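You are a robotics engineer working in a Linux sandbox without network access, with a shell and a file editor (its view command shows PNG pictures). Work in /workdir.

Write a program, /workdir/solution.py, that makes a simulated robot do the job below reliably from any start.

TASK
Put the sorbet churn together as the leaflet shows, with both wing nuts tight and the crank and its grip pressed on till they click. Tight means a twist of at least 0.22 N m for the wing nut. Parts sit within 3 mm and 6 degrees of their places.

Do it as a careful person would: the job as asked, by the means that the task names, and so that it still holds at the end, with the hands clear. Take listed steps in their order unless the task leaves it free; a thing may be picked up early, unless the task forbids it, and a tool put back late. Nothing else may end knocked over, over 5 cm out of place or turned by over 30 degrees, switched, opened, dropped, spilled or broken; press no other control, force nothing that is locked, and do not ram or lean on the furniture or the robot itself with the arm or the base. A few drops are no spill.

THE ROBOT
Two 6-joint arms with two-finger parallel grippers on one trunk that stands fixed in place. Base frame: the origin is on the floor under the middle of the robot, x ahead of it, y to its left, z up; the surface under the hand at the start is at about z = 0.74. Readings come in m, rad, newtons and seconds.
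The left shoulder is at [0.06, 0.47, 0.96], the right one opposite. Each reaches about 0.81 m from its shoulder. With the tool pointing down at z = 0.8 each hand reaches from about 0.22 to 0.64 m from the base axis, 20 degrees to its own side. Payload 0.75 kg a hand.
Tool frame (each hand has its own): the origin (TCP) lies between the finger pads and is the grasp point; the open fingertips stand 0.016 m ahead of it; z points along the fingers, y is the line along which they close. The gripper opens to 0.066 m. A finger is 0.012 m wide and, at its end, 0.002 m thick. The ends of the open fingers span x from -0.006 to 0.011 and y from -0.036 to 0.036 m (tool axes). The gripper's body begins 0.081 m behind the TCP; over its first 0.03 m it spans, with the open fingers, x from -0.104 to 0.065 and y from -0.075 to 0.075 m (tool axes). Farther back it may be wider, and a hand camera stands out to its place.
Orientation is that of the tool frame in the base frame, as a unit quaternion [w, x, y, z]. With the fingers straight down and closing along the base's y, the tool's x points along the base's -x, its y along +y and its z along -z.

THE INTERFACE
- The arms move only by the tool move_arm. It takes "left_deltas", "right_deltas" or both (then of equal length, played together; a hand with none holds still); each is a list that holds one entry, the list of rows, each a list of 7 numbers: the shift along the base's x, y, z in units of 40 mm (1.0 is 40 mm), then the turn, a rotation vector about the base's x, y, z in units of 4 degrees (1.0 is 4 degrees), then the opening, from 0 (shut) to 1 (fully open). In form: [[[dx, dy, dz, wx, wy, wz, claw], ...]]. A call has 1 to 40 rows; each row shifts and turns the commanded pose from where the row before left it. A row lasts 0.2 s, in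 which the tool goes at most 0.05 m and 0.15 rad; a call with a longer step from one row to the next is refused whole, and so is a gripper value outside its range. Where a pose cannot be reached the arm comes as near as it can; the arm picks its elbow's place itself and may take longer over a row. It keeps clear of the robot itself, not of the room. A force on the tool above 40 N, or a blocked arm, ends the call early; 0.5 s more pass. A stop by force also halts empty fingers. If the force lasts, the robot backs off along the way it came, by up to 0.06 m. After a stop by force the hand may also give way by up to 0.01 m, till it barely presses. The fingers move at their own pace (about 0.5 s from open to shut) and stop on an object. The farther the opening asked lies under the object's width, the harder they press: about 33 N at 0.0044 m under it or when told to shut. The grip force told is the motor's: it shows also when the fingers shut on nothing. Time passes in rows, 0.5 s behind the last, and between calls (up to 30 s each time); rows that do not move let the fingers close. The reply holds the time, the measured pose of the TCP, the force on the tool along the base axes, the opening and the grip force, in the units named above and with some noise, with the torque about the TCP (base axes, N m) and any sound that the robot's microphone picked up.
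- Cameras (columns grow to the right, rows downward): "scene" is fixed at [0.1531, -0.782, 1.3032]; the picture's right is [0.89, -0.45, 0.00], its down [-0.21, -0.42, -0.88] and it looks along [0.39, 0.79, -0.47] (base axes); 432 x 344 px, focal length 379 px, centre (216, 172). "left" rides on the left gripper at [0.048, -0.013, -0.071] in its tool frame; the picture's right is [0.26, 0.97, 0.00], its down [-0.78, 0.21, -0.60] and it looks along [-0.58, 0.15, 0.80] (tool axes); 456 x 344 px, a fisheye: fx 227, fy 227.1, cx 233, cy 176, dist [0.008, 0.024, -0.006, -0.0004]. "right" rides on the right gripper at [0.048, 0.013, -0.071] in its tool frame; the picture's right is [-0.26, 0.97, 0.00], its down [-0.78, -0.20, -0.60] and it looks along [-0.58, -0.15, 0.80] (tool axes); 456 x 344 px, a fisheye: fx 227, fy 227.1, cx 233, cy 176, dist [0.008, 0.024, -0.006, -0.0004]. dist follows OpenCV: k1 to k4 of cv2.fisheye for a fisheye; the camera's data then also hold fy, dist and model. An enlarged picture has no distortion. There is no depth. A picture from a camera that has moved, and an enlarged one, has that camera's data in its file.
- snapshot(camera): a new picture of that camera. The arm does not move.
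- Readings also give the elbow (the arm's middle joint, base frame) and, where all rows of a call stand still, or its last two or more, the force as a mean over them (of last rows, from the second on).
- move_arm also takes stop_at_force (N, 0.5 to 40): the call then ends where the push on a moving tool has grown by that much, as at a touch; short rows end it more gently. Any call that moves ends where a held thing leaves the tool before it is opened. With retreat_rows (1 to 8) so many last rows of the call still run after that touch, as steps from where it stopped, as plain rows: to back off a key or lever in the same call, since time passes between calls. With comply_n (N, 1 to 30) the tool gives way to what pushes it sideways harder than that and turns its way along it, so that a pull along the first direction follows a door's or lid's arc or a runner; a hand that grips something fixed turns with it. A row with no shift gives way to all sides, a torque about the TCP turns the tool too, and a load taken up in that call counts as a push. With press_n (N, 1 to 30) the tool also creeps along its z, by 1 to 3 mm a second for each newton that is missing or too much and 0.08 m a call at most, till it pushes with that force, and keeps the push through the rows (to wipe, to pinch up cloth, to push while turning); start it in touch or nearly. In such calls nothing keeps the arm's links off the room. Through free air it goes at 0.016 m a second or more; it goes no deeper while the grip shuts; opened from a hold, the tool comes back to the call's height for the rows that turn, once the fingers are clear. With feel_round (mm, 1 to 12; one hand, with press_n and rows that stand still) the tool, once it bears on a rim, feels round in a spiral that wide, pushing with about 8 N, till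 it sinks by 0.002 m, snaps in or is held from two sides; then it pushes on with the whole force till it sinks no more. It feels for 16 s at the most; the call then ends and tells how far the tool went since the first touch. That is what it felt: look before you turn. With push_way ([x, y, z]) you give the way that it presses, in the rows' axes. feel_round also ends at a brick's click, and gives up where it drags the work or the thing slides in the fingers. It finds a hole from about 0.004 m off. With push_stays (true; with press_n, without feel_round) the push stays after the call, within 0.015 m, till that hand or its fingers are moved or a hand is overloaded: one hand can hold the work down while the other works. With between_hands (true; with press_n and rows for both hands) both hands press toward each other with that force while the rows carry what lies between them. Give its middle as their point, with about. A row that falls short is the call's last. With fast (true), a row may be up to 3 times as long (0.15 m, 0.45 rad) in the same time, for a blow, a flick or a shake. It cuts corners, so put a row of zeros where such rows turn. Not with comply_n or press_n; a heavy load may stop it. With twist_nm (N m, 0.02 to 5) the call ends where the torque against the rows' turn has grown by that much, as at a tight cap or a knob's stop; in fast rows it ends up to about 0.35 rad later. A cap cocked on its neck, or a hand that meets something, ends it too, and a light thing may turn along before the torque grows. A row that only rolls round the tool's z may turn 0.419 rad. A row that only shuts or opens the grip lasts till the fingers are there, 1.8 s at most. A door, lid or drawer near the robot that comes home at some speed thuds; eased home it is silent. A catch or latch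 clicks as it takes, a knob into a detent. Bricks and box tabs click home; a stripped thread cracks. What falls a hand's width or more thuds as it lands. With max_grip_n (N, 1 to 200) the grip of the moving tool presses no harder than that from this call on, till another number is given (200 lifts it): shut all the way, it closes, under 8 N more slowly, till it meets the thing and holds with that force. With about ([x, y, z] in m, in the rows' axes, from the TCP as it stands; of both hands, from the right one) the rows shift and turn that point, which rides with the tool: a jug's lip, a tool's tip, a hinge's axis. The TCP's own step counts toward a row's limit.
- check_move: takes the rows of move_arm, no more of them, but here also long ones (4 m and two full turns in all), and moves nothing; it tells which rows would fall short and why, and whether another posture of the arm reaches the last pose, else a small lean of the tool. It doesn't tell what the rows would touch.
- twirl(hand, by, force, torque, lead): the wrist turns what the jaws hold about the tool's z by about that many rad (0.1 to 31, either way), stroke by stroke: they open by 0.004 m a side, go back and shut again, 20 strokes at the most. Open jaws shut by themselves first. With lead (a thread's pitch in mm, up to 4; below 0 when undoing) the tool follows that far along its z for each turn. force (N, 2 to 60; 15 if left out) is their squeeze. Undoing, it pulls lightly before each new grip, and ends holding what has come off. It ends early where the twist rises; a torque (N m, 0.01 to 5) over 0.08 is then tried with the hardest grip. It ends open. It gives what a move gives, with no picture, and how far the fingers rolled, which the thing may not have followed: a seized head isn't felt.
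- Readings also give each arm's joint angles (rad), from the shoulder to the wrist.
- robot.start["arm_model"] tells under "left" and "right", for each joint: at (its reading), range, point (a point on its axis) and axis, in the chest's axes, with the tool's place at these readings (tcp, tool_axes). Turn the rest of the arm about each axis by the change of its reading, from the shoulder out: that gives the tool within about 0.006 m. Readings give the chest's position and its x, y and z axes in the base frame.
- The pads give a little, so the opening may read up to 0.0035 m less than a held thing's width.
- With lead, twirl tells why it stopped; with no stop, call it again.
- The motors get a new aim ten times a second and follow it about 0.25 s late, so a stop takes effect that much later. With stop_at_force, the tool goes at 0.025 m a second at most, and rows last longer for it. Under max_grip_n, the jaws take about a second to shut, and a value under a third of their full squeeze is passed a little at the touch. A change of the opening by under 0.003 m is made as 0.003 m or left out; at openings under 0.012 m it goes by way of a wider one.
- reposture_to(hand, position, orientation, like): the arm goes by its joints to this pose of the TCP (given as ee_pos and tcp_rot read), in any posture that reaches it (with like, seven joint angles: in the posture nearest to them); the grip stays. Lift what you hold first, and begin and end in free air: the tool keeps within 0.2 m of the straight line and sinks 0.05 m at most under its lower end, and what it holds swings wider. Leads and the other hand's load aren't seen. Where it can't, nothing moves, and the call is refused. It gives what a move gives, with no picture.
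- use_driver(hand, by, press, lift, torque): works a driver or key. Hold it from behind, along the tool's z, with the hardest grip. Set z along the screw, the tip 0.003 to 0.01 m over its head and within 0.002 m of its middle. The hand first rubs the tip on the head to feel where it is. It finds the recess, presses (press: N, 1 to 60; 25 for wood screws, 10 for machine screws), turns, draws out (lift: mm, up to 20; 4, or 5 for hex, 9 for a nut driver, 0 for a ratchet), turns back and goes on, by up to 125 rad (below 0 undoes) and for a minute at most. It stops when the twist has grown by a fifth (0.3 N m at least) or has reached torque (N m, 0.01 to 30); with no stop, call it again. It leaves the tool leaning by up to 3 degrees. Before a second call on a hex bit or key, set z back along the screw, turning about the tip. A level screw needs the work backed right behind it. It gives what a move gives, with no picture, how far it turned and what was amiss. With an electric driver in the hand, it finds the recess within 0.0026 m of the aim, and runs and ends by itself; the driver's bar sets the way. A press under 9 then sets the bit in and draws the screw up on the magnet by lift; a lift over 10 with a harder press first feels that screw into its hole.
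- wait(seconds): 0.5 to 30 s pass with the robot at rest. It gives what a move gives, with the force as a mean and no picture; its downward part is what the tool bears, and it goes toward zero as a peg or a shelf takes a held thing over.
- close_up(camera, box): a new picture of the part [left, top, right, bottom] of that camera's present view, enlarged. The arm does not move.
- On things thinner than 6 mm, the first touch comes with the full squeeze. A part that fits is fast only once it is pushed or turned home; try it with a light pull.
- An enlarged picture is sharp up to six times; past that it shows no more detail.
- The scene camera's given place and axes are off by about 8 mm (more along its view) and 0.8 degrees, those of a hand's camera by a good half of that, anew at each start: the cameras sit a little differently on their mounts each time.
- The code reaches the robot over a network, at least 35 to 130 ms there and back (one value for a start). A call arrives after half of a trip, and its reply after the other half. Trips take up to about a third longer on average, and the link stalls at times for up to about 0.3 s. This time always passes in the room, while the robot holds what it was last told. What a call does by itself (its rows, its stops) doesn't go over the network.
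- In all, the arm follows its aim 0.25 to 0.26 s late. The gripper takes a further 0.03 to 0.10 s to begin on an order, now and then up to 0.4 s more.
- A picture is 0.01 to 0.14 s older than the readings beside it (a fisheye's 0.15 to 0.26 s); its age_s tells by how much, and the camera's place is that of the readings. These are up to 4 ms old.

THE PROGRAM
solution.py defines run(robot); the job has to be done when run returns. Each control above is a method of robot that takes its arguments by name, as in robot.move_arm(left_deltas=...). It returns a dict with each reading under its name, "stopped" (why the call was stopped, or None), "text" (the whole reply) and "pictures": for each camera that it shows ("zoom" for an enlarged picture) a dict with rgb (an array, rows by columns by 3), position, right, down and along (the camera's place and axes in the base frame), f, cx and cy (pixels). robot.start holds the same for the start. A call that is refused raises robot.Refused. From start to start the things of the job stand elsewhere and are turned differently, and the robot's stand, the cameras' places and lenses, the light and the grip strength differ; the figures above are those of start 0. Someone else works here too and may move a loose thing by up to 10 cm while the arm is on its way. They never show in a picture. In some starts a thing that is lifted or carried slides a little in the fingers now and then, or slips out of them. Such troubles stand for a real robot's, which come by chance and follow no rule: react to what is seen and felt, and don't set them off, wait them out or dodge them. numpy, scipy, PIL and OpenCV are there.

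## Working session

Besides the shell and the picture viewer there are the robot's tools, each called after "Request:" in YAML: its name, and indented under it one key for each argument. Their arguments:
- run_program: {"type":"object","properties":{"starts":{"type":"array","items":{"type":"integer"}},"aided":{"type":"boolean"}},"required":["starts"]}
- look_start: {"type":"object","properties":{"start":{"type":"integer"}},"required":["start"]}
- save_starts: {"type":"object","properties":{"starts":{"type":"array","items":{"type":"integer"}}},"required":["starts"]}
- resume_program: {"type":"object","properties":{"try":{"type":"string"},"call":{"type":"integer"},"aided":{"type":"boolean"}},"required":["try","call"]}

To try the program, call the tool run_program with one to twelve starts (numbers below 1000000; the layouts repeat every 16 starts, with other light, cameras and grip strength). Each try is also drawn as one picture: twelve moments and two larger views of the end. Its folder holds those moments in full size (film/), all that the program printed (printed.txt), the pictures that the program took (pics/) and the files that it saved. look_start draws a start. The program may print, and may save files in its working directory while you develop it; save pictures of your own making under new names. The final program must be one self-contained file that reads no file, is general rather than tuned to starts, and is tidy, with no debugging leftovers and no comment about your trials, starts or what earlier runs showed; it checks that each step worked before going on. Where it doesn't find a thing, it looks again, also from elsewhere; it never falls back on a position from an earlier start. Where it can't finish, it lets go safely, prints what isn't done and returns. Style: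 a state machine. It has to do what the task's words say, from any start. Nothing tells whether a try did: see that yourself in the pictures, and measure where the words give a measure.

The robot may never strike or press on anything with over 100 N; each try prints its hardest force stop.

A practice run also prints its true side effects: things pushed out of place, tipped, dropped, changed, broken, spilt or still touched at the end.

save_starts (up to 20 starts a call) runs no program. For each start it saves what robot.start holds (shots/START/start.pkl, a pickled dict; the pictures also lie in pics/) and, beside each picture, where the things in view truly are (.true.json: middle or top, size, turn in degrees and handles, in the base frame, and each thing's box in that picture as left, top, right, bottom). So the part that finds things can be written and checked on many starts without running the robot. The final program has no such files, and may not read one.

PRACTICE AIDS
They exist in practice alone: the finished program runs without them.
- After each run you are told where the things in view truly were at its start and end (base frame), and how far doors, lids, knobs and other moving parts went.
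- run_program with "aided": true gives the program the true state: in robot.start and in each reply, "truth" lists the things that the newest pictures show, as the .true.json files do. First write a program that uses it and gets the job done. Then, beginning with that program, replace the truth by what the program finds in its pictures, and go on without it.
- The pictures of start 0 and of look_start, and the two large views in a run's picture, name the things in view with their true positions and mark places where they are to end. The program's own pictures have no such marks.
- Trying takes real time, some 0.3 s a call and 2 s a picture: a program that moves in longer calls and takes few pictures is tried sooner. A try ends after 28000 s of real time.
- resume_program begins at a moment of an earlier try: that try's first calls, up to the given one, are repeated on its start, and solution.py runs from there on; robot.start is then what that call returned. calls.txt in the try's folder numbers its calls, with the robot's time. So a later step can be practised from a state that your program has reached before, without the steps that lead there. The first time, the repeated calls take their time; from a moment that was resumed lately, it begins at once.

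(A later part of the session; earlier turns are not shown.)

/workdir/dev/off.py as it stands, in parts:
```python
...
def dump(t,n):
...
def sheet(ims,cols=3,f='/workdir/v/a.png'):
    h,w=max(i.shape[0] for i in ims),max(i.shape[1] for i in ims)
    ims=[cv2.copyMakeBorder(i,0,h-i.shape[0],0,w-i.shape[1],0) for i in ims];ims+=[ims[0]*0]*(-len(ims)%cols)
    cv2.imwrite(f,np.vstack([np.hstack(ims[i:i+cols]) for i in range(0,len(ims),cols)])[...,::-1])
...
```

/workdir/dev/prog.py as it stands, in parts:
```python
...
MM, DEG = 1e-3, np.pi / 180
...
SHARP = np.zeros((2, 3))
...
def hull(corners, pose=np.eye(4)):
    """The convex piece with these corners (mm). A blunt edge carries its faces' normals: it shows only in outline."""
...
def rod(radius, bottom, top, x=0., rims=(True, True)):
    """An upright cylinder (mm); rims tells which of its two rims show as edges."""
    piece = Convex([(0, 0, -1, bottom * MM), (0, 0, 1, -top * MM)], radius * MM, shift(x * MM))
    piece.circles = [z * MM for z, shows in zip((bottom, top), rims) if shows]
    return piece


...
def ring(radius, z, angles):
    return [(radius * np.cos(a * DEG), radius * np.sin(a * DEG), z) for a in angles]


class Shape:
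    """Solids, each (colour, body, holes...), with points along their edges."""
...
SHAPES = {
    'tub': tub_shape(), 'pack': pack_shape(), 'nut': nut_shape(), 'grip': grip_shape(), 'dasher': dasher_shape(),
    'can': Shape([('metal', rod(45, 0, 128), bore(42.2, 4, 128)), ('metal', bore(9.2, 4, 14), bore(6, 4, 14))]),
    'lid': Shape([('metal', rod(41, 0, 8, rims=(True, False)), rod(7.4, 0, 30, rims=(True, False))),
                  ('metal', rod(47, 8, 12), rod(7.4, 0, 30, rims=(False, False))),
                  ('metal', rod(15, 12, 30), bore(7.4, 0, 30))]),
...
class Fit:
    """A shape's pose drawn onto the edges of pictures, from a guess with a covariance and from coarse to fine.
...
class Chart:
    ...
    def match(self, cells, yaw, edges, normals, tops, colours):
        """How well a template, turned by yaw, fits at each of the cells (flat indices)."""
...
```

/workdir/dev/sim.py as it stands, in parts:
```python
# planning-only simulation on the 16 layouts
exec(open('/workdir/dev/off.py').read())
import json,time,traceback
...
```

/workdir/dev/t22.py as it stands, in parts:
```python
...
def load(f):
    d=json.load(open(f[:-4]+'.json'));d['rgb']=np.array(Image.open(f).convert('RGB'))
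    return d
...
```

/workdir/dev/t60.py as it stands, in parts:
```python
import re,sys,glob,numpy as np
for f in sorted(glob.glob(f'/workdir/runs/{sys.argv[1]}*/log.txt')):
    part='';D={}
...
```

View /workdir/v/a.png

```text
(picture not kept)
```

```bash
cd /workdir; cat src/c_vision.py; grep -n -i -A14 "grip'" src/b_shapes.py | cut -c1-160 | head -70
```

```text
# ---------------------------------------------------------------------------------------------------- pictures

TABLE_TINT = np.array([.88, 1.02, 1.1])


def remap(image, uv):
    return cv2.remap(image, uv.astype(np.float32), None, cv2.INTER_LINEAR, borderMode=cv2.BORDER_REPLICATE)


def camera_pose(data):
    return frame(Rotation.from_matrix(np.transpose([data['right'], data['down'], data['along']])).as_matrix(), data['position'])


def white_balance(data):
    """The gains that give the table, which fills most of the view ahead, its usual tint."""
    picture = Picture(data, 1)
    picture.pose = camera_pose(data)
    uv = picture.project(np.array(list(itertools.product(np.arange(.36, .7, .01), np.arange(-.42, .42, .01), [TABLE]))))
    colours = remap(picture.rgb, uv[picture.inside(uv)][None])[0].astype(float)
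    colours = colours[(colours.max(1) > 70) & (colours.max(1) < 250)]
    tints, tint = colours / colours.mean(1, keepdims=True), TABLE_TINT
    for spread in (.3, .1, .1, .1):
        tint = np.median(np.r_[[tint], tints[norm(tints - tint) < spread]], 0)
    return TABLE_TINT / tint


class Picture:
    """One picture of a hand camera: its pose, that pose's covariance (slack) and the fingers in its view."""

    def __init__(self, data, gain):
        self.rgb = np.clip(data['rgb'] * gain, 0, 255).astype(np.uint8)
        self.f, self.lens = data['f'], data.get('dist')
        self.centre = np.array([data['cx'], data['cy']]) - .5
        self.size = np.array(self.rgb.shape[1::-1])
        self.smooth = cv2.GaussianBlur(np.sqrt(self.rgb.astype(np.float32) * 255 + 400), (0, 0), .8)
        h, s, v = np.moveaxis(cv2.cvtColor(cv2.GaussianBlur(self.rgb, (0, 0), .7), cv2.COLOR_RGB2HSV), 2, 0)
        self.colours = np.array([(h > 94) & (h < 116) & (s > 100) & (v > 40), (h > 50) & (h < 90) & (s > 75) & (v > 20),
                                 ((h < 6) | (h > 170)) & (s > 90) & (v > 40), (h > 19) & (h < 40) & (s > 40) & (v > 50),
                                 (h > 5) & (h < 21) & (s > 60) & (v > 25), (s < 50) & (v > 130), s < 90, v < 85])
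        self.pose, self.fingers, self.slack = np.eye(4), [], 1e-12 * np.eye(6)

    @property
    def eye(self):
        return self.pose[:3, 3]

    def anchor(self, pose, fit):
        """Corrects the camera's pose by the fit of a thing that is known to stand at pose."""
        change = pose @ inv(fit.pose)
        self.pose, self.fingers = change @ self.pose, [(shape, change @ finger) for shape, finger in self.fingers]
        self.slack = carried(fit.covariance, self.eye - pose[:3, 3])

    def project(self, points):
        c = (points - self.eye) @ self.pose[:3, :3]
        if self.lens is None:
            return self.centre + self.f * c[..., :2] / np.maximum(c[..., 2:], 1e-4)
        angle = slant(c)
        angle = angle * np.polyval(np.r_[self.lens[::-1], 1], np.minimum(angle ** 2, 3))
        return self.centre + self.f * unit(c[..., :2]) * angle[..., None]

    def inside(self, uv, margin=3):
        shown = np.all((uv > margin) & (uv < self.size - 1 - margin), -1)
        return shown if self.lens is None else shown & (norm(uv - self.centre) < 1.03 * self.f)

    def shows(self, points, others=()):
        """Which points lie in the picture, hidden neither by the fingers nor by other things."""
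        shown = self.inside(self.project(points))
        for things, grow in ((self.fingers, 1.2 * MM), (others, .3 * MM)):
            for shape, pose in things:
                shown[shown] = ~shape.hides(pose, self.eye, points[shown], grow)
        return shown

    def has(self, colour, points):
        """Which of the points are seen in a colour."""
        uv = self.project(points)
        u, v = np.moveaxis(np.clip(uv.round().astype(int), 0, self.size - 1), -1, 0)
        return self.colours[COLOURS.index(colour), v, u] & self.inside(uv)

    def outline(self, shape, pose, others=(), most=500):
        """The shape's visible edge points: places, pixels, normals in the picture, colours and edge numbers."""
        eye = move(inv(pose), self.eye)
        own, direction, colour, edge = shape.edges(eye)
        points = move(pose, own)
        uv = self.project(points)
        along = (self.project(points + 1e-4 * direction @ pose[:3, :3].T) - uv) * 1e4
        k = np.flatnonzero(self.inside(uv) & (norm(along) * norm(points - self.eye) > .2 * self.f))
        cell = (uv[k] // 4).astype(int)
        k = np.sort(k[np.unique((edge[k] * 1000 + cell[:, 0]) * 1000 + cell[:, 1], return_index=True)[1]])
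        k = k[shape.strike(eye, own[k])[0] == 1]
        k = k[::1 + len(k) // most]
        k = k[self.shows(points[k], others)]
        return points[k], uv[k], unit(along[k])[:, ::-1] * (1, -1), colour[k], edge[k]

    def peaks(self, uv, normal, colour, reach):
        """Offsets and strengths of the picture's best edges along each normal, next to the right colour."""
        steps = np.arange(-reach - 3, reach + 4)
        line = uv[:, None] + steps[:, None] * normal[:, None]
        sides = [remap(self.smooth, line + k * normal[:, None, ::-1] * (1, -1)) for k in (-1.5, 0, 1.5)]
        mean = sum(sides) / 3
        rise = norm(mean[:, 3:-1] - mean[:, 1:-3]) / 2
        before, here, after = rise[:, :-2], rise[:, 1:-1], rise[:, 2:]
        across = norm(sides[2] - sides[0])[:, 3:-3] / 3
        clean = np.maximum(here - 1.5 * across - .7, 0) * ((here > before) & (here >= after))
        at = np.clip(line.round().astype(int), 0, self.size - 1)
        match = self.colours[colour[:, None], at[..., 1], at[..., 0]]
        strength = clean / (clean + 5) * (.1 + .9 * (match[:, :-6] | match[:, 3:-3] | match[:, 6:]))
        where = steps[3:-3] + np.clip(.5 * (before - after) / np.minimum(before - 2 * here + after, -1e-6), -1, 1)
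        best = np.argsort(-strength, 1)[:, :6]
        return np.take_along_axis(where, best, 1), np.take_along_axis(strength, best, 1)


def carried(covariance, way):
    """The covariance of a pose, told at a point that lies `way` from where it was told."""
    A = np.eye(6)
    A[:3, 3:] = np.cross(np.eye(3), way).T
    return A @ covariance @ A.T


def doubt(pose, spread, about=None):
    """The covariance of a pose that may be off by spread (three mm, three degrees) in the axes of a frame."""
    about = frame(p=pose[:3, 3]) if about is None else about
    A = np.kron(np.eye(2), about[:3, :3]) * np.multiply(spread, [MM] * 3 + [DEG] * 3)
    return carried(A @ A.T, pose[:3, 3] - about[:3, 3])


class Fit:
    """A shape's pose drawn onto the edges of pictures, from a guess with a covariance and from coarse to fine.

    Each picture may see the shape a little apart from that pose, as far as its slack allows.
    """

    def __init__(self, shape, guess, covariance, pictures, others=(), coarse=3 * MM, fine=.25 * MM):
        self.pose, self.quality, self.count = guess, 0., 0
        prior = np.linalg.inv(block_diag(covariance, *[carried(p.slack, guess[:3, 3] - p.eye) for p in pictures]))
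        apart, information = np.zeros((len(pictures), 6)), 0
        shares = np.c_[np.ones(len(pictures)), np.eye(len(pictures))]
        for blur in np.geomspace(coarse, fine, 2 + int(np.log2(coarse / fine))):
            rows = [(np.kron(shares[k], J), *rest) for k, picture in enumerate(pictures)
                    for J, *rest in self.rows(picture, shape, nudged(self.pose, apart[k]), others, blur)]
            if not rows:
                self.quality = 0.
                break
            J, where, strength, sigma, noise = (np.concatenate(column) for column in zip(*rows))
            step, back = np.zeros(len(prior)), prior @ np.r_[offset(self.pose, guess), -apart.ravel()]
            for _ in range(5):
                near = strength * np.exp(-.5 * ((where - (J @ step)[:, None]) / sigma[:, None]) ** 2)
                total = near.sum(1) + 1e-12
                trust = total / (total + .3)
                weighted = J.T * trust / noise
                information = weighted @ J
                step = np.linalg.solve(information + prior, weighted @ ((near * where).sum(1) / total) + back)
            self.pose, self.quality, self.count = nudged(self.pose, step[:6]), trust.mean(), len(trust)
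            apart += step[6:].reshape(-1, 6)
        self.covariance = np.linalg.inv(information + prior)[:6, :6]

    @staticmethod
    def rows(picture, shape, pose, others, blur):
        points, uv, normal, colour, edge = picture.outline(shape, pose, others)
        if len(points) < 8:
            return []
        scale = picture.f / norm(points - picture.eye)
        sigma = np.clip(blur * scale, .9, 30)
        slope = np.array([((picture.project(points + 1e-5 * e) - uv) * normal).sum(1) * 1e5 for e in np.eye(3)]).T
        noise = sigma ** 2 + np.minimum(np.bincount(edge)[edge], 30) * ((.12 * MM * scale) ** 2 + .02)
        return [(np.c_[slope, np.cross(points - pose[:3, 3], slope)],
                 *picture.peaks(uv, normal, colour, int(2.5 * np.median(sigma)) + 2), sigma, noise)]


# ------------------------------------------------------------------------------------------------------ search

class Chart:
    """Pictures laid out as top views of a piece of the table at any height, to slide templates over."""
    STEP, LEVEL, COARSE = 2 * MM, 6 * MM, 4

    def __init__(self, pictures, low, high):
        self.pictures, self.layers, self.looks = pictures, {}, {}
        self.low = np.array(low, float)
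        self.cells = np.ceil((high - self.low) / self.STEP / self.COARSE).astype(int) * self.COARSE
        axes = [self.low[k] + self.STEP * (np.arange(0, self.cells[k], self.COARSE) + (self.COARSE - 1) / 2) for k in range(2)]
        self.grid = np.stack(np.meshgrid(*axes, [TABLE], indexing='ij'), -1).reshape(len(axes[0]), -1, 3)

    def views(self, level):
        """Each picture with the pixels of the cells at a level, and how much it counts there."""
        points = self.grid + UP * level * self.LEVEL
        if level not in self.looks:
            self.looks[level] = [p.shows(points.reshape(-1, 3)).reshape(points.shape[:2]) for p in self.pictures]
        for picture, shown in zip(self.pictures, self.looks[level]):
            if shown.any():
                steep = np.maximum(unit(picture.eye - points)[..., 2], 0) ** 2
                weight = cv2.erode(np.float32(shown * steep), np.ones((2, 2)))
                yield picture, *(cv2.resize(np.float32(a), self.cells[::-1]) for a in (picture.project(points), weight))

    def layer(self, level, channel):
        """The pictures' mean at a level: of a colour, or of the edges (channels -1, -2: their doubled angle)."""
        if (level, channel) not in self.layers:
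            channels = (channel,) if channel >= 0 else (-1, -2)
            total, weights = np.zeros((len(channels), *self.cells), np.float32), np.full(self.cells, .05, np.float32)
            for picture, uv, weight in self.views(level):
                if channel >= 0:
                    total += weight * remap(np.float32(picture.colours[channel]), uv)
                else:
                    view = cv2.GaussianBlur(remap(picture.smooth, uv), (0, 0), .6)
                    gx, gy = (cv2.Sobel(view, -1, k, 1 - k) / 8 for k in range(2))
                    xx, yy, xy = (cv2.transform(a * b, np.ones((1, 3))) for a, b in ((gx, gx), (gy, gy), (gx, gy)))
                    total += np.array([xx - yy, 2 * xy]) * weight / (xx + yy + 40)
                weights += weight
            for c, values in zip(channels, total / weights):
                self.layers[level, c] = values
        return self.layers[level, channel]

    def template(self, shape, rest):
        """Points of a resting shape that show from above: level edges with their normals, and colours."""
        eye = move(inv(rest), UP * 9)
        own, direction, _, _ = shape.edges(eye)
        points, direction = move(rest, own), direction @ rest[:3, :3].T
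        k = np.flatnonzero((shape.strike(eye, own)[0] == 1) & (abs(direction[:, 2]) < .5))
        k = k[np.argsort(-points[k, 2].round(3), kind='stable')]
        angle = heading(direction) + np.pi / 2
        cells = np.c_[points[k, :2] // (1.2 * self.STEP), np.round(2 * angle[k] / np.pi) % 2]
        k = np.sort(k[np.unique(cells, axis=0, return_index=True)[1]])
        k = k[::1 + len(k) // 90]
        tops, colours = shape.from_above(rest, shape.radius / 14)
        bright = np.flatnonzero(colours < COLOURS.index('metal'))
        bright = bright[::1 + len(bright) // 40]
        return points[k], angle[k], tops[bright], colours[bright]

    def match(self, cells, yaw, edges, normals, tops, colours):
        """How well a template, turned by yaw, fits at each of the cells (flat indices)."""
        def under(points):
            steps = (move(turn('z', yaw), points) / (self.STEP, self.STEP, self.LEVEL)).round().astype(int)
            return [(level, cells + (i * self.cells[1] + j)) for i, j, level in steps]

        score = sum(np.float32(w) * self.layer(level, channel).take(at, mode='clip')
                    for (level, at), a in zip(under(edges), 2 * (normals + yaw))
                    for channel, w in ((-1, np.cos(a)), (-2, np.sin(a)))) / len(edges)
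        if len(tops):
            shares = (self.layer(level, c).take(at, mode='clip') for (level, at), c in zip(under(tops), colours))
            score = (score + .2) * (.2 + .8 * sum(shares) / len(tops))
        return score

    def places(self):
        return self.low + self.STEP * np.moveaxis(np.indices(self.cells), 0, -1)

    def find(self, shape, rest, yaws, count, allowed=True):
        """The best places of a resting shape, as (score, pose)."""
        template = self.template(shape, rest)
        sparse = [column[::1 + len(column) // n] for column, n in zip(template, (14, 14, 8, 8))]
        lattice = np.flatnonzero((np.indices(self.cells) % 2 == 0).all(0) & allowed)
        around = (np.arange(-1, 2)[:, None] * self.cells[1] + np.arange(-1, 2)).ravel()
        best, turned, found = np.full(self.cells, -9, np.float32), np.zeros(self.cells, np.float32), []
        for yaw in yaws if len(lattice) else ():
            likely = lattice[np.argsort(-self.match(lattice, yaw, *sparse))[:600]]
            cells = np.unique(likely[:, None] + around).clip(0, best.size - 1)
            score = self.match(cells, yaw, *template)
            better = score > best.flat[cells]
            best.flat[cells[better]], turned.flat[cells[better]] = score[better], yaw
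        while len(found) < count and best.max() > 0:
            cell = np.unravel_index(best.argmax(), best.shape)
            found.append((best[cell], shift(*self.low + self.STEP * np.array(cell), TABLE) @ turn('z', turned[cell]) @ rest))
            cv2.circle(best, (int(cell[1]), int(cell[0])), int(min(.6 * shape.radius, .025) / self.STEP), -9, -1)
        return found

    def front(self, nearest):
        """Where the table begins: the last long straight edge between the robot and the nearest thing on it."""
        x, y = np.moveaxis(self.places(), -1, 0)
        between = (x[:, 0] > max(PLATE[0] + .01, nearest - .09)) & (x[:, 0] < nearest + .008)
        strength = self.layer(0, -1)[:, abs(y[0]) < .45].mean(1) * between
        edges = x[strength > max(.15, .7 * strength.max()), 0]
        return edges.max() if len(edges) else nearest

    def bare(self):
        """The cells where the pictures show the table itself."""
        votes = np.zeros(self.cells, np.float32)
        for picture, uv, weight in self.views(0):
            colour = cv2.blur(remap(picture.rgb, uv), (3, 3)).astype(np.float32)
            bright = colour.mean(2) + 1
            tint = colour / bright[..., None] - TABLE_TINT
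            like = (norm(tint) < .11) & (tint[..., 1] - tint[..., 0] > -.065) & (bright > 60)
            votes += weight * np.where(like, 1, -.25)
        return cv2.medianBlur(np.uint8(votes > .05), 7) > 0


# ------------------------------------------------------------------------------------------------- calibration

class Calibration:
    """How an arm's joints and its camera's mount differ from what the robot tells."""
    SPREAD = np.r_[np.array([1, 1, 1.2, 2.5, 2.5, 2.5]) * DEG, [3 * MM] * 3, [.5 * DEG] * 3]

    def __init__(self, hand, told_mount):
        self.hand, self.told_mount = hand, told_mount
        self.set(np.zeros(12))

    def set(self, errors):
        self.errors, self.mount = errors, nudged(self.told_mount, errors[6:])

    def true(self, read):
        """The true pose of the tool for a pose that is read."""
        return forward(self.hand, inverse(self.hand, read) + self.errors[:6])


def calibrate(sightings, tub):
    """Sets the arms' errors from each one's views of the tub: (read pose, tub in the camera's frame, whitening)."""
    stacked = {arm: [np.array(column) for column in zip(*views)] for arm, views in sightings.items() if views}

    def apply(x):
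        for k, arm in enumerate(stacked):
            arm.set(x[3 + 12 * k:15 + 12 * k] * Calibration.SPREAD)
        return nudged(tub, np.array([x[0], x[1], 0, 0, 0, 10 * x[2]]) * MM)

    def misfit(x):
        pose = apply(x)
        return np.concatenate([(whiten @ offset(seen, inv(arm.true(read) @ arm.mount) @ pose)[..., None]).ravel()
                               for arm, (read, seen, whiten) in stacked.items()] + [x[3:]])

    start = np.concatenate([np.zeros(3)] + [arm.errors / Calibration.SPREAD for arm in stacked])
    return apply(least_squares(misfit, start, loss='soft_l1', f_scale=2, max_nfev=12).x)
189:    'tub': tub_shape(), 'pack': pack_shape(), 'nut': nut_shape(), 'grip': grip_shape(), 'dasher': dasher_shape(),
190-    'can': Shape([('metal', rod(45, 0, 128), bore(42.2, 4, 128)), ('metal', bore(9.2, 4, 14), bore(6, 4, 14))]),
191-    'lid': Shape([('metal', rod(41, 0, 8, rims=(True, False)), rod(7.4, 0, 30, rims=(True, False))),
192-                  ('metal', rod(47, 8, 12), rod(7.4, 0, 30, rims=(False, False))),
193-                  ('metal', rod(15, 12, 30), bore(7.4, 0, 30))]),
194-    'bridge': Shape([('green', box(both(128), both(18), (0, 12)), rod(11, 0, 12),
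195-                      *[rod(4.5, 0, 12, k * STUD / MM) for k in both(1)])]
196-                    + [('green', box((k * 34.5, k * 77.5), both(2.8), (12, 17.5))) for k in both(1)]),
197-    'bush': Shape([('yellow', rod(10, 0, 10, rims=(True, False)), rod(7.3, 0, 22, rims=(True, False))),
198-                   ('yellow', rod(16, 10, 22), bore(7.3, 0, 22))]),
199-    'crank': Shape([('red', box(both(12.8), both(12.8), (0, 16.5)), box(both(5), both(5), (0, 16.5))),
200-                    ('red', box((12.8, 81.5), both(7.8), (0, 8.3))), ('metal', rod(3.85, 8.3, 35, PIN / MM))]),
201-}
202-
203-
--
277:    Kind('grip', 8, [(1, 0, -.05)], [FOOT], pinches((0, 0, 24), 22.5, (0,), range(-90, 91, 5), 9),
278-         [(shift(z=27.5 * MM) @ turn('x', np.pi / 2) @ turn('z', a) @ grasp, width) for a in (0, np.pi)
279-          for grasp, width in pinches((0, 0, 0), 55, (0,), range(-20, 25, 5), 11)]))}
```

```bash
cd /workdir; sed -n 1,279p src/b_shapes.py
```

```text
# ------------------------------------------------------------------------------------------------------ shapes

COLOURS = ('blue', 'green', 'red', 'yellow', 'wood', 'pale', 'metal', 'dark')
SHARP = np.zeros((2, 3))


class Convex:
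    """A convex piece: half-spaces, cut by a round wall about the z of its frame if it has a radius."""

    def __init__(self, planes, radius=None, pose=np.eye(4)):
        self.planes, self.radius, self.pose = np.array(planes, float), radius, pose
        self.lines, self.circles = [], []

    def moved(self, M):
        piece = Convex(self.planes, self.radius, M @ self.pose)
        piece.lines, piece.circles = self.lines, self.circles
        return piece

    def span(self, eye, points, grow, widen):
        """Where the rays from eye to the points enter and leave the piece, as fractions of their length."""
        R, p = self.pose[:3, :3], self.pose[:3, 3]
        o, d = (eye - p) @ R, (points - eye) @ R
        rate = d @ self.planes[:, :3].T
        rate[rate == 0] = 1e-12
        t = (grow - self.planes[:, 3] - o @ self.planes[:, :3].T) / rate
        a, b = np.where(rate < 0, t, -9.).max(1), np.where(rate > 0, t, 9.).min(1)
        if self.radius:
            o, d = o[..., :2], d[:, :2] + 1e-9
            A, B = (d * d).sum(1), (d * o).sum(1)
            disc = B * B - A * ((o * o).sum(-1) - (self.radius + widen) ** 2)
            root = np.sqrt(np.maximum(disc, 0))
            a, b = np.maximum(a, (-B - root) / A), np.where(disc > 0, np.minimum(b, (root - B) / A), -9.)
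        return a, b


def hull(corners, pose=np.eye(4)):
    """The convex piece with these corners (mm). A blunt edge carries its faces' normals: it shows only in outline."""
    corners = np.array(corners, float) * MM
    faces = ConvexHull(corners)
    piece = Convex(np.unique(faces.equations.round(7), axis=0), None, pose)
    for i, triangle in enumerate(faces.simplices):
        for k, j in enumerate(faces.neighbors[i]):
            normals = faces.equations[[i, j], :3]
            if i < j and normals[0] @ normals[1] < .999:
                piece.lines.append((*corners[np.delete(triangle, k)], normals * (normals[0] @ normals[1] > .64)))
    return piece


def box(xs, ys, zs, pose=np.eye(4)):
    return hull(list(itertools.product(xs, ys, zs)), pose)


def rod(radius, bottom, top, x=0., rims=(True, True)):
    """An upright cylinder (mm); rims tells which of its two rims show as edges."""
    piece = Convex([(0, 0, -1, bottom * MM), (0, 0, 1, -top * MM)], radius * MM, shift(x * MM))
    piece.circles = [z * MM for z, shows in zip((bottom, top), rims) if shows]
    return piece


def bore(radius, bottom, top, x=0.):
    """A hole of which only the upper rim shows."""
    return rod(radius, bottom, top, x, (False, True))


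def ring(radius, z, angles):
    return [(radius * np.cos(a * DEG), radius * np.sin(a * DEG), z) for a in angles]


class Shape:
    """Solids, each (colour, body, holes...), with points along their edges."""

    def __init__(self, solids, step=MM):
        self.solids, self.walls, runs, faces = solids, [], [], []

        def spread(length):
            n = max(2, int(length / step))
            return (np.arange(n) + .5) / n

        for colour, body, *holes in solids:
            for piece in (body, *holes):
                own = [(a + np.outer(.04 + .92 * spread(norm(b - a)), b - a), unit(b - a), normals)
                       for a, b, normals in piece.lines]
                for z in piece.circles:
                    a = 2 * np.pi * spread(2 * np.pi * piece.radius)
                    own.append((np.c_[piece.radius * np.cos(a), piece.radius * np.sin(a), z + 0 * a],
                                np.c_[-np.sin(a), np.cos(a), 0 * a], SHARP))
                for p, d, normals in own:
                    faces += [normals @ piece.pose[:3, :3].T] * len(p)
                    runs.append((move(piece.pose, p), np.broadcast_to(d, p.shape) @ piece.pose[:3, :3].T,
                                 np.full(len(p), COLOURS.index(colour)), np.full(len(p), len(runs))))
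            if body.radius:
                bottom, top = body.planes[0, 3], -body.planes[1, 3]
                self.walls.append((body, bottom + (top - bottom) * spread(top - bottom), COLOURS.index(colour)))
        self.fixed = [np.concatenate(column) for column in zip(*runs)]
        self.points, self.faces = self.fixed[0], np.array(faces)
        self.middle = (self.points.min(0) + self.points.max(0)) / 2
        self.radius = norm(self.points - self.middle).max() + 2 * MM

    def edges(self, eye):
        """Edge points, directions, colours and edge numbers as seen from eye, with the outlines of round walls."""
        shown = (self.faces * (eye - self.points)[:, None]).sum(-1).prod(-1) <= 0
        runs = [[column[shown] for column in self.fixed]]
        for body, z, colour in self.walls:
            o = move(inv(body.pose), eye)
            half = np.arccos(min(1., body.radius / (norm(o[:2]) + 1e-9)))
            for a in heading(o) + np.array(both(half)) if half > .2 else ():
                points = move(body.pose @ turn('z', a), np.c_[body.radius + 0 * z, 0 * z, z])
                runs.append((points, np.tile(body.pose[:3, 2], (len(z), 1)), np.full(len(z), colour),
                             np.full(len(z), self.fixed[3][-1] + len(runs))))
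        return [np.concatenate(column) for column in zip(*runs)]

    def strike(self, eye, points, grow=-.15 * MM):
        """How far along each ray from eye to a point the shape begins (1: it does not), and its colour there."""
        first, colours = np.ones(len(points)), np.full(len(points), -1)
        eye = np.broadcast_to(eye, points.shape)
        d = points - eye
        t = np.clip((d * (self.middle - eye)).sum(1) / (d * d).sum(1), 0, 1)
        near = np.flatnonzero(norm(eye + t[:, None] * d - self.middle) < self.radius + max(grow, 0))
        eye, points = eye[near], points[near]
        for colour, body, *holes in self.solids if len(near) else ():
            a, b = body.span(eye, points, grow, grow)
            a = np.maximum(a, 0)
            for hole in holes:
                into, out = hole.span(eye, points, abs(grow) + 1e-6, 1e-6 - grow)
                a = np.where((into <= a) & (out > a), out, a)
            hit = (a < b) & (a < first[near])
            first[near[hit]], colours[near[hit]] = a[hit], COLOURS.index(colour)
        return first, colours

    def hides(self, pose, eye, points, grow=-.15 * MM):
        """Which of the points the shape hides from the eye when it stands at pose."""
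        back = inv(pose)
        return self.strike(move(back, eye), move(back, points), grow)[0] < 1

    def from_above(self, pose, step):
        """The points where upright rays on a grid meet the shape, and its colours there."""
        points = move(pose, self.points)
        low, high = points.min(0) - MM, points.max(0) + MM
        x, y = np.meshgrid(*[np.arange(low[k] + .6 * step, high[k], step) for k in range(2)])
        top, bottom = (np.c_[x.ravel(), y.ravel(), np.full(x.size, z)] for z in (high[2], low[2]))
        t, colours = self.strike(move(inv(pose), top), move(inv(pose), bottom), 0)
        return (top + t[:, None] * (bottom - top))[t < 1], colours[t < 1]


def tub_shape():
    inside = rod(85.5, 18, 140, rims=(False, False))
    return Shape([('wood', rod(96.3, 0, 140), bore(85.5, 18, 140)),
                  ('wood', rod(97.4, 18.5, 36), inside), ('wood', rod(97.4, 105, 122), inside)]
                 + [('green', box((k * 97.6, k * 125.1), both(12.8), (100, 170))) for k in both(1)]
                 + [('metal', bore(3.7, 170, 198, k * STUD / MM)) for k in both(1)]
                 + [('wood', box((54.5, 85.5), both(2.9), (18, 120), turn('z', k * np.pi / 2))) for k in range(4)], 2 * MM)


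def pack_shape():
    facets = np.linspace(-36.1, 36.1, 9)
    body = hull([p for z in (0, 114.5) for p in ring(81.9, z, facets) + ring(55.3, z, both(36.1))], shift(-CAP))
    body.lines = [(a, b, normals) for a, b, normals in body.lines if min(a[0], b[0]) > .05 or a[1] * b[1] > 0]
    hollow = rod(55.3, 0, 114.5, -CAP / MM, (False, False))
    for z in (0, 114.5):
        arc = np.array(ring(55.3, z, facets)) * MM
        body.lines += [(a, b, SHARP) for a, b in zip(arc, arc[1:])]
    return Shape([('blue', body, hollow), ('pale', rod(10.1, 114.5, 148.2))])


def nut_shape():
    wing = ((6.8, 3.8), (20.5, 9), (20.5, 22), (6.8, 17.3))
    return Shape([('metal', rod(10, 0, 16.2), bore(4.2, 0, 16.2))]
                 + [('metal', hull([(k * x, y, z) for y in both(2.7) for x, z in wing])) for k in both(1)])


def grip_shape():
    levels = [ring(r, z, np.arange(22.5, 360, 45)) for r, z in ((12.2, 0), (12.2, 28), (14.5, 41), (13.4, 50), (6.8, 55))]
    stem, head = hull(sum(levels[:2], [])), hull(sum(levels[1:], []))
    for piece in (stem, head):
        piece.lines = [line for line in piece.lines if not np.allclose((line[0][2], line[1][2]), 28 * MM)]
    return Shape([('wood', stem, rod(4.2, 0, 28, rims=(True, False))), ('wood', head)])


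def dasher_shape():
    return Shape([('metal', rod(4.5, 0, 8)), ('metal', rod(6.85, 8, 181)), ('metal', box(both(4.2), both(4.2), (181, 197.5)))]
                 + [('pale', box((k * 29.5, k * 39.5), both(6), (12.5, 106))) for k in both(1)]
                 + [('pale', box(both(29.5), both(3.5), (z - 5.7, z + 5.7))) for z in (21, 60, 99)])


STUD, CAP, PIN, NECK = .112, .068, .072, .168
SHAPES = {
    'tub': tub_shape(), 'pack': pack_shape(), 'nut': nut_shape(), 'grip': grip_shape(), 'dasher': dasher_shape(),
    'can': Shape([('metal', rod(45, 0, 128), bore(42.2, 4, 128)), ('metal', bore(9.2, 4, 14), bore(6, 4, 14))]),
    'lid': Shape([('metal', rod(41, 0, 8, rims=(True, False)), rod(7.4, 0, 30, rims=(True, False))),
                  ('metal', rod(47, 8, 12), rod(7.4, 0, 30, rims=(False, False))),
                  ('metal', rod(15, 12, 30), bore(7.4, 0, 30))]),
    'bridge': Shape([('green', box(both(128), both(18), (0, 12)), rod(11, 0, 12),
                      *[rod(4.5, 0, 12, k * STUD / MM) for k in both(1)])]
                    + [('green', box((k * 34.5, k * 77.5), both(2.8), (12, 17.5))) for k in both(1)]),
    'bush': Shape([('yellow', rod(10, 0, 10, rims=(True, False)), rod(7.3, 0, 22, rims=(True, False))),
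                   ('yellow', rod(16, 10, 22), bore(7.3, 0, 22))]),
    'crank': Shape([('red', box(both(12.8), both(12.8), (0, 16.5)), box(both(5), both(5), (0, 16.5))),
                    ('red', box((12.8, 81.5), both(7.8), (0, 8.3))), ('metal', rod(3.85, 8.3, 35, PIN / MM))]),
}


def finger_shape():
    tip, neck, base, root = ([(x, y, z) for x in xs for y in ys] for xs, ys, z in (
        ((-5.2, 6), (1, 3.2), 17), ((-20, 21), (6.5, 22), -38), ((-28, 33), (8, 25), -53), ((-24, 26), (8, 25), -80)))
    return Shape([('dark', hull(tip + neck)), ('dark', hull(neck + base + root))], 7 * MM)


FINGER, OPEN = finger_shape(), .066
BODY = Shape([('dark', box(both(22), both(75), (-105, -78))), ('dark', box((38, 65), both(24), (-90, -64))),
              ('dark', box((-104, 40), both(32), (-235, -84)))], 20 * MM)


def fingers(tool, gap):
    """The two fingers of a tool as (shape, pose)."""
    return [(FINGER, tool @ np.diag([1., k, 1, 1]) @ shift(y=gap / 2)) for k in both(1)]


# ------------------------------------------------------------------------------------------------------- parts

def lying(shape, down):
    """The pose of a shape that rests, over the origin, on the face of its hull that is nearest to facing down."""
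    normals = ConvexHull(shape.points).equations[:, :3]
    normal = normals[(normals @ unit(np.array(down, float))).argmax()]
    pose = frame(Rotation.align_vectors([-UP], [normal])[0].as_matrix())
    points = move(pose, shape.points)
    return shift(*-(points.min(0) + points.max(0))[:2] / 2, -points[:, 2].min()) @ pose


def pinches(point, width, azimuths, leans, reach=6):
    """Grasps as (tool in the part's frame, width) that close level on a point (mm), from above or leaning.

    The point lies `reach` mm ahead of the TCP. At azimuth 0 the fingers close along the part's y.
    """
    return [(frame(p=np.array(point) * MM) @ turn('z', a * DEG) @ turn('y', -lean * DEG) @ DOWN @ shift(z=-reach * MM),
             width * MM) for a in azimuths for lean in leans]


class Kind:
    """What parts of one sort share: shape, turns about z that leave it alike, ways to rest and grasps.

    Rough grasps serve only to move it over the table. A part that swings is left to hang upright in the fingers.
    """

    def __init__(self, name, symmetry, usual, other, grasps, rough=(), swings=False):
        self.name, self.shape, self.swings = name, SHAPES[name], swings
        self.alike = turn('z', np.arange(symmetry) * 2 * np.pi / symmetry)
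        self.rests = [lying(self.shape, down) for down in usual + other]
        self.usual = self.rests[:len(usual)]
        self.grasps, self.widths = (np.array(column) for column in zip(*grasps, *rough))
        self.fitting = np.arange(len(self.grasps)) < len(grasps)

    def yaws(self, rest):
        """The turns on the table under which a resting part looks different."""
        period = 360 / len(self.alike) if abs(rest[2, 2]) > .99 else 360
        return np.arange(0, period, min(15, .3 / self.shape.radius) if period > 15 else 15) * DEG


FOOT, HEAD, LEANS = (0, 0, -1), (0, 0, 1), range(-35, 51, 5)
KINDS = {kind.name: kind for kind in (
    Kind('tub', 2, [FOOT], [], [(turn('z', a * DEG) @ grasp, width) for a in (-55, -40, -25, -11, 11, 25, 40, 55)
                                for grasp, width in pinches((0, 91, 130), 11, (0, 180), range(-30, 51, 10), 8)]),
    Kind('can', 24, [FOOT], [(1, 0, 0), HEAD], pinches((0, 43.6, 116), 3, (0, 180), LEANS)),
    Kind('pack', 1, [FOOT], [(1, 0, 0), (-1, 0, 0)], pinches((0, 0, 138), 20.5, range(0, 360, 15), range(-40, 51, 10), 11)),
    Kind('dasher', 2, [(0, 1, 0)], [], pinches((0, 0, NECK / MM), 13, (90,), range(-130, 131, 5), 13.5), swings=True),
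    Kind('lid', 24, [FOOT], [HEAD], pinches((0, 0, 22), 30, (0,), LEANS, 9)),
    Kind('bridge', 2, [FOOT], [HEAD, (0, 1, 0)],
         [g for x in (0, -12, -26, 26) for g in pinches((x, 0, 7), 36, (0,), LEANS[:-1], 12)]),
    Kind('bush', 24, [FOOT], [HEAD, (1, 0, -.5)], pinches((0, 0, 17), 32, (0,), LEANS, 12)),
    Kind('nut', 2, [FOOT], [(.4, 1, -.1), HEAD], pinches((0, 0, 11), 20, (0,), (0,), 10),
         pinches((0, 0, 10), 20, (0, -20, 20), LEANS, 10) + pinches((0, 0, 15), 41, (90,), LEANS, 10)),
    Kind('crank', 1, [FOOT, (0, 1, 0), (0, -1, 0)], [HEAD], pinches((0, 0, 8), 26, (0, 180), LEANS, 11),
         pinches((PIN / MM, 0, 25), 8, (90, 270), range(-135, 136, 5), 10)
         + [(shift(z=8.2 * MM) @ turn('x', a * np.pi / 2) @ turn('z', b) @ grasp, width) for a in both(1) for b in (0, np.pi)
            for grasp, width in pinches((0, 0, 0), 16.5, (0,), LEANS, 9)]),
    Kind('grip', 8, [(1, 0, -.05)], [FOOT], pinches((0, 0, 24), 22.5, (0,), range(-90, 91, 5), 9),
         [(shift(z=27.5 * MM) @ turn('x', np.pi / 2) @ turn('z', a) @ grasp, width) for a in (0, np.pi)
          for grasp, width in pinches((0, 0, 0), 55, (0,), range(-20, 25, 5), 11)]))}
```

```bash
cd /workdir; cat dev/off.py; cat dev/ed.py; cat build.py; cat dev/e2.py dev/cfg.py
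```

```text
# offline: load checkpoints
import pickle,sys,os
exec(open('/workdir/dev/prog.py').read())
np.set_printoptions(precision=1, suppress=True, linewidth=200)
def fmt(v): return np.r_[v[:3]/MM,v[3:]/DEG]
class _U(pickle.Unpickler):
    def persistent_load(s,k): return None if k=='robot' else KINDS[k[1:]] if k[0]=='K' else SHAPES.get(k[1:],FINGER) if k[0]=='S' else globals()[k[1:]]
def ck(t,n): return _U(open(f'/workdir/runs/{t}/ck/{n}.pkl','rb')).load()
def top(chart):
    tot=0;w=1e-3
    for p,uv,we in chart.views(0): tot=tot+remap(p.rgb,uv)*we[...,None];w=w+we
    return (tot/w[...,None]).astype(np.uint8)
def dump(t,n):
    name,guess,cov,pose,ps,others,a,k=pickle.load(open(f'/workdir/runs/{t}/fits/{n:03d}.pkl','rb'))
    pics=[]
    for rgb,f,lens,centre,P,fing,*rest in ps:
        p=Picture(dict(rgb=rgb,f=f,dist=lens,cx=centre[0]+.5,cy=centre[1]+.5),1);p.pose=P
        p.fingers=[(BODY if i==4 else FINGER,m) for i,m in enumerate(fing)]
        if rest: p.slack=rest[0]
        pics.append(p)
    return name,guess,cov,pose,pics,[(SHAPES[n],m) for n,m in others]
def draw(pic,items,scale=1,others=()):
    im=cv2.resize(pic.rgb,None,fx=scale,fy=scale,interpolation=cv2.INTER_CUBIC)
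    for i,(s,M) in enumerate(items):
        for u in (pic.outline(s,M,[a for j,a in enumerate(items) if j!=i]+list(others),3000)[1]+.5)*scale-.5: cv2.circle(im,(int(u[0]*16),int(u[1]*16)),10,(255,0,255),-1,cv2.LINE_AA,4)
    return im
def sheet(ims,cols=3,f='/workdir/v/a.png'):
    h,w=max(i.shape[0] for i in ims),max(i.shape[1] for i in ims)
    ims=[cv2.copyMakeBorder(i,0,h-i.shape[0],0,w-i.shape[1],0) for i in ims];ims+=[ims[0]*0]*(-len(ims)%cols)
    cv2.imwrite(f,np.vstack([np.hstack(ims[i:i+cols]) for i in range(0,len(ims),cols)])[...,::-1])
_l0=Lost.__init__
Lost.__init__=lambda s,p,*a: Trouble.__init__(s,p) if isinstance(p,str) else _l0(s,p,*a)
def sub(f,a,b,n=1):
    f=f if '/' in f else [x for x in __import__('glob').glob('/workdir/src/*.py') if x.split('/')[-1][0]==f][0]
    s=open(f).read(); assert a in s,(f,a); open(f,'w').write(s.replace(a,b,n))
def between(f,a,b,new):
    f=[x for x in __import__('glob').glob('/workdir/src/*.py') if x.split('/')[-1][0]==f][0]
    s=open(f).read(); i=s.index(a); j=s.index(b,i+1) if b else len(s); open(f,'w').write(s[:i]+new+s[j:])
import glob,sys
s=''.join(open(f).read() for f in sorted(glob.glob('/workdir/src/*.py')))
open('/workdir/dev/prog.py','w').write(s)
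if len(sys.argv)>1:
    open('/workdir/solution.py','w').write(s+('' if sys.argv[1]=='final' else '\n\n'+open('/workdir/dev/'+sys.argv[1]+'.py').read()))
print(s.count('\n'),'lines')
exec(open('/workdir/dev/hook.py').read())
def run(robot):
    robot,job=begin(robot)
    job=job or Job(robot)
    cfg=dict(globals());exec(open('/workdir/dev/cfg.py').read(),cfg)
    b=job.churn
    try:
        cfg.get('prep',lambda job:0)(job)
        while job.state:
            m=job.move
            checkpoint(job,job.state+(f' {m.part.name} {m.hand} cost{m.cost:.1f} lean{slant(-(m.part.pose@m.grasp)[:3,2])/DEG:.0f}/{slant(-(m.pose@m.grasp)[:3,2])/DEG:.0f} {m.part.pose[:2,3]/MM}->{m.pose[:2,3]/MM}' if job.state=='pick' else ''))
            if cfg['stop'](job): break
            job.step()
    except Exception as e:
        import traceback;L(traceback.format_exc());print('CRASH',job.state,repr(e),[(f.name,f.lineno) for f in traceback.extract_tb(e.__traceback__)][-3:])
    if 'after' in cfg:
        try: cfg['after'](job,robot)
        except Exception as e:
            import traceback;L(traceback.format_exc());print('CRASH after',repr(e))
    if b.bare is not None: showmap(b)
def stop(job): return sum(job.mishaps.values())>12
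```

```bash
cd /workdir; nproc; python3 build.py; cat > /tmp/g1.py <<'E'
exec(open('/workdir/dev/off.py').read())
import re,glob
S=[]
for r in sorted(glob.glob('/workdir/runs/044_*'))+sorted(glob.glob('/workdir/runs/042_*')):
    last={}
    for l in open(r+'/log.txt'):
        m=re.match(r'\s+fit(\d+) #(\d+) grip q([\d.]+) n(\d+)',l)
        if m:
            n,c,q,k=int(m[1]),int(m[2]),float(m[3]),int(m[4])
            if c not in last or q>last[c][1]: last[c]=(n,q,k)
    S+=[(r.split('/')[-1],n,q,k) for n,q,k in last.values()]
pickle.dump(S,open('/tmp/grips.pkl','wb'))
print(len(S),np.round(np.quantile([s[2] for s in S],[0,.1,.25,.5,.75,1]),2).tolist())
big=[s for s in S if s[3]>130 and s[2]>.28]
print(len(big))
ims=[]
for s in big[::max(1,len(big)//12)][:12]:
    name,guess,cov,pose,pics,others=dump(s[0],s[1])
    ims.append(cv2.putText(pics[0].rgb.copy(),f'{s[0][-2:]} {s[1]} {s[2]}',(3,14),0,.5,(255,255,0)))
sheet(ims,4)
E
python3 /tmp/g1.py
```

```text
2
2353 lines
192 [0.0, 0.32, 0.44, 0.5, 0.55, 0.64]
161
```

View /workdir/v/a.png

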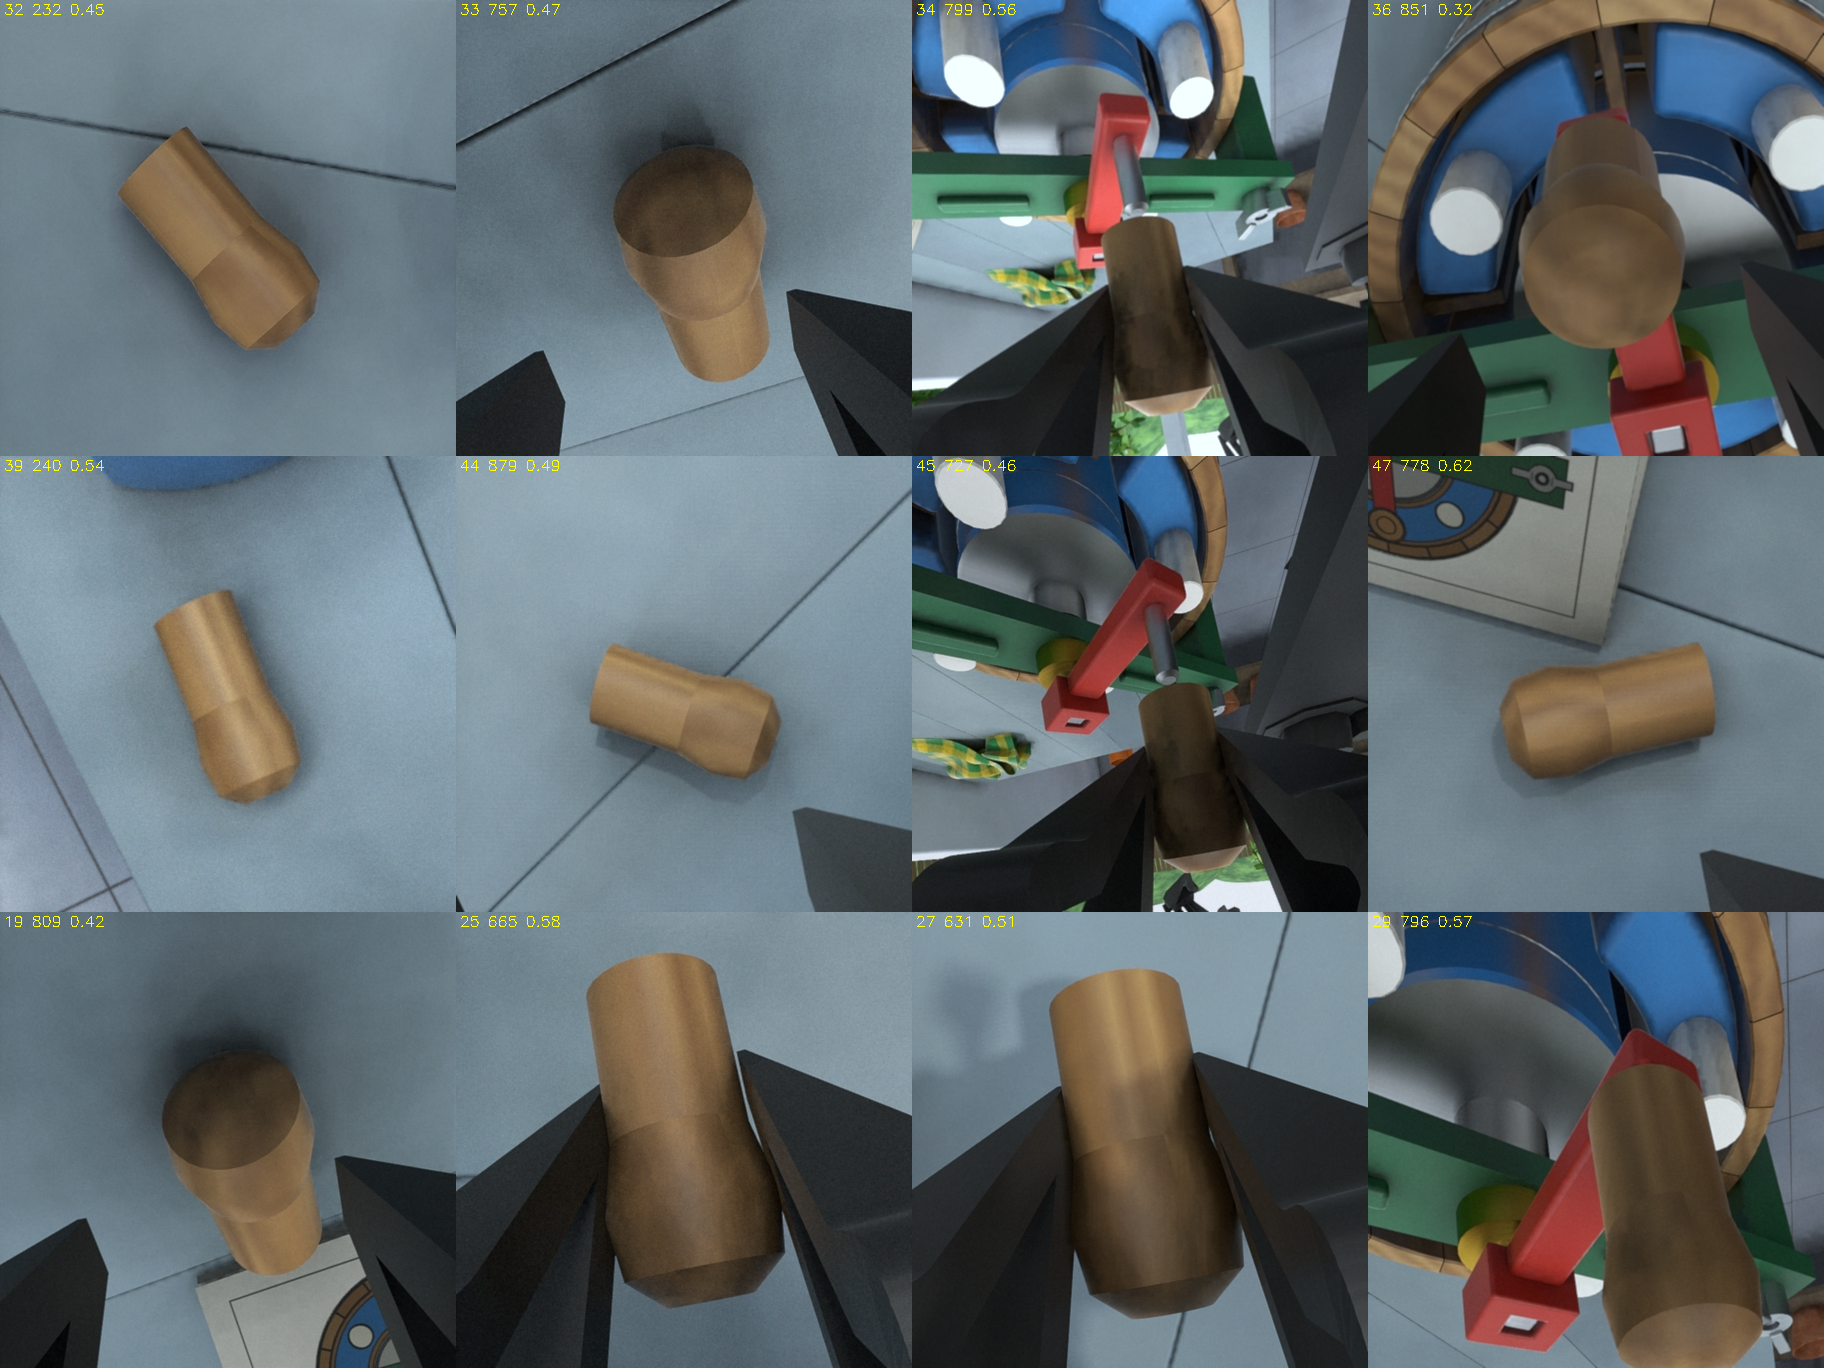

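```bash
cd /workdir; cat > /tmp/g2.py <<'E'
exec(open('/workdir/dev/off.py').read())
import time
S=pickle.load(open('/tmp/grips.pkl','rb'))
big=[s for s in S if s[3]>120 and s[2]>.26]
D=[dump(s[0],s[1]) for s in big[::4]]
def shape(p,sharp=True,n=20):
    r0,z1,r2,z2,r3,z3,r4,z4=p
    levels=[ring(r,z,np.arange(0,360,360/n)) for r,z in ((r0,z1),(r2,z2),(r3,z3),(r4,z4))]
    head=hull(sum(levels,[]))
    head.lines=[(a,b,SHARP if sharp and np.allclose((a[2],b[2]),z3*MM) else nn) for a,b,nn in head.lines if not np.allclose((a[2],b[2]),z1*MM)]
    return Shape([('wood',rod(r0,0,z1,rims=(True,False)),rod(4.2,0,28,rims=(True,False))),('wood',head)])
def score(sh):
    return np.array([Fit(sh,pose,cov,pics,others,coarse=1*MM).quality for name,guess,cov,pose,pics,others in D])
t=time.time();q=score(SHAPES['grip']);print(len(D),q.mean(),np.sort(q)[:5].round(2).tolist(),time.time()-t)
p=np.array([11.8,28,14.1,41,13,50,6.5,55.])
for sharp in (0,1):
    q=score(shape(p,sharp));print(sharp,q.mean(),np.sort(q)[:5].round(2).tolist())
best=score(shape(p)).mean()
for step in (.4,.2,.1):
    for i in range(8):
        st=step*(1,3,1,3,1,2,2,1.5)[i]
        for sg in (1,-1):
            ok=False
            while True:
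                c=p.copy();c[i]+=sg*st;s=score(shape(c)).mean()
                if s>best+1e-4: best,p,ok=s,c,True
                else: break
            if ok: break
    print(step,round(best,3),p.round(2).tolist(),flush=True)
q=score(shape(p));print(np.sort(q)[:8].round(2).tolist())
E
timeout 560 python3 /tmp/g2.py
```

```text
46 0.48467274625323364 [0.29, 0.3, 0.32, 0.36, 0.37] 0.7989258766174316
0 0.5563416158352402 [0.38, 0.41, 0.41, 0.46, 0.48]
1 0.5584521033169529 [0.43, 0.44, 0.45, 0.47, 0.49]
0.4 0.57 [11.8, 25.6, 14.5, 41.0, 13.0, 50.0, 7.3, 55.0]
0.2 0.576 [11.8, 26.8, 14.5, 41.0, 13.0, 50.0, 6.9, 55.0]
0.1 0.577 [11.8, 27.1, 14.5, 41.0, 13.0, 50.0, 6.9, 55.0]
[0.44, 0.47, 0.48, 0.48, 0.5, 0.5, 0.5, 0.51]
```

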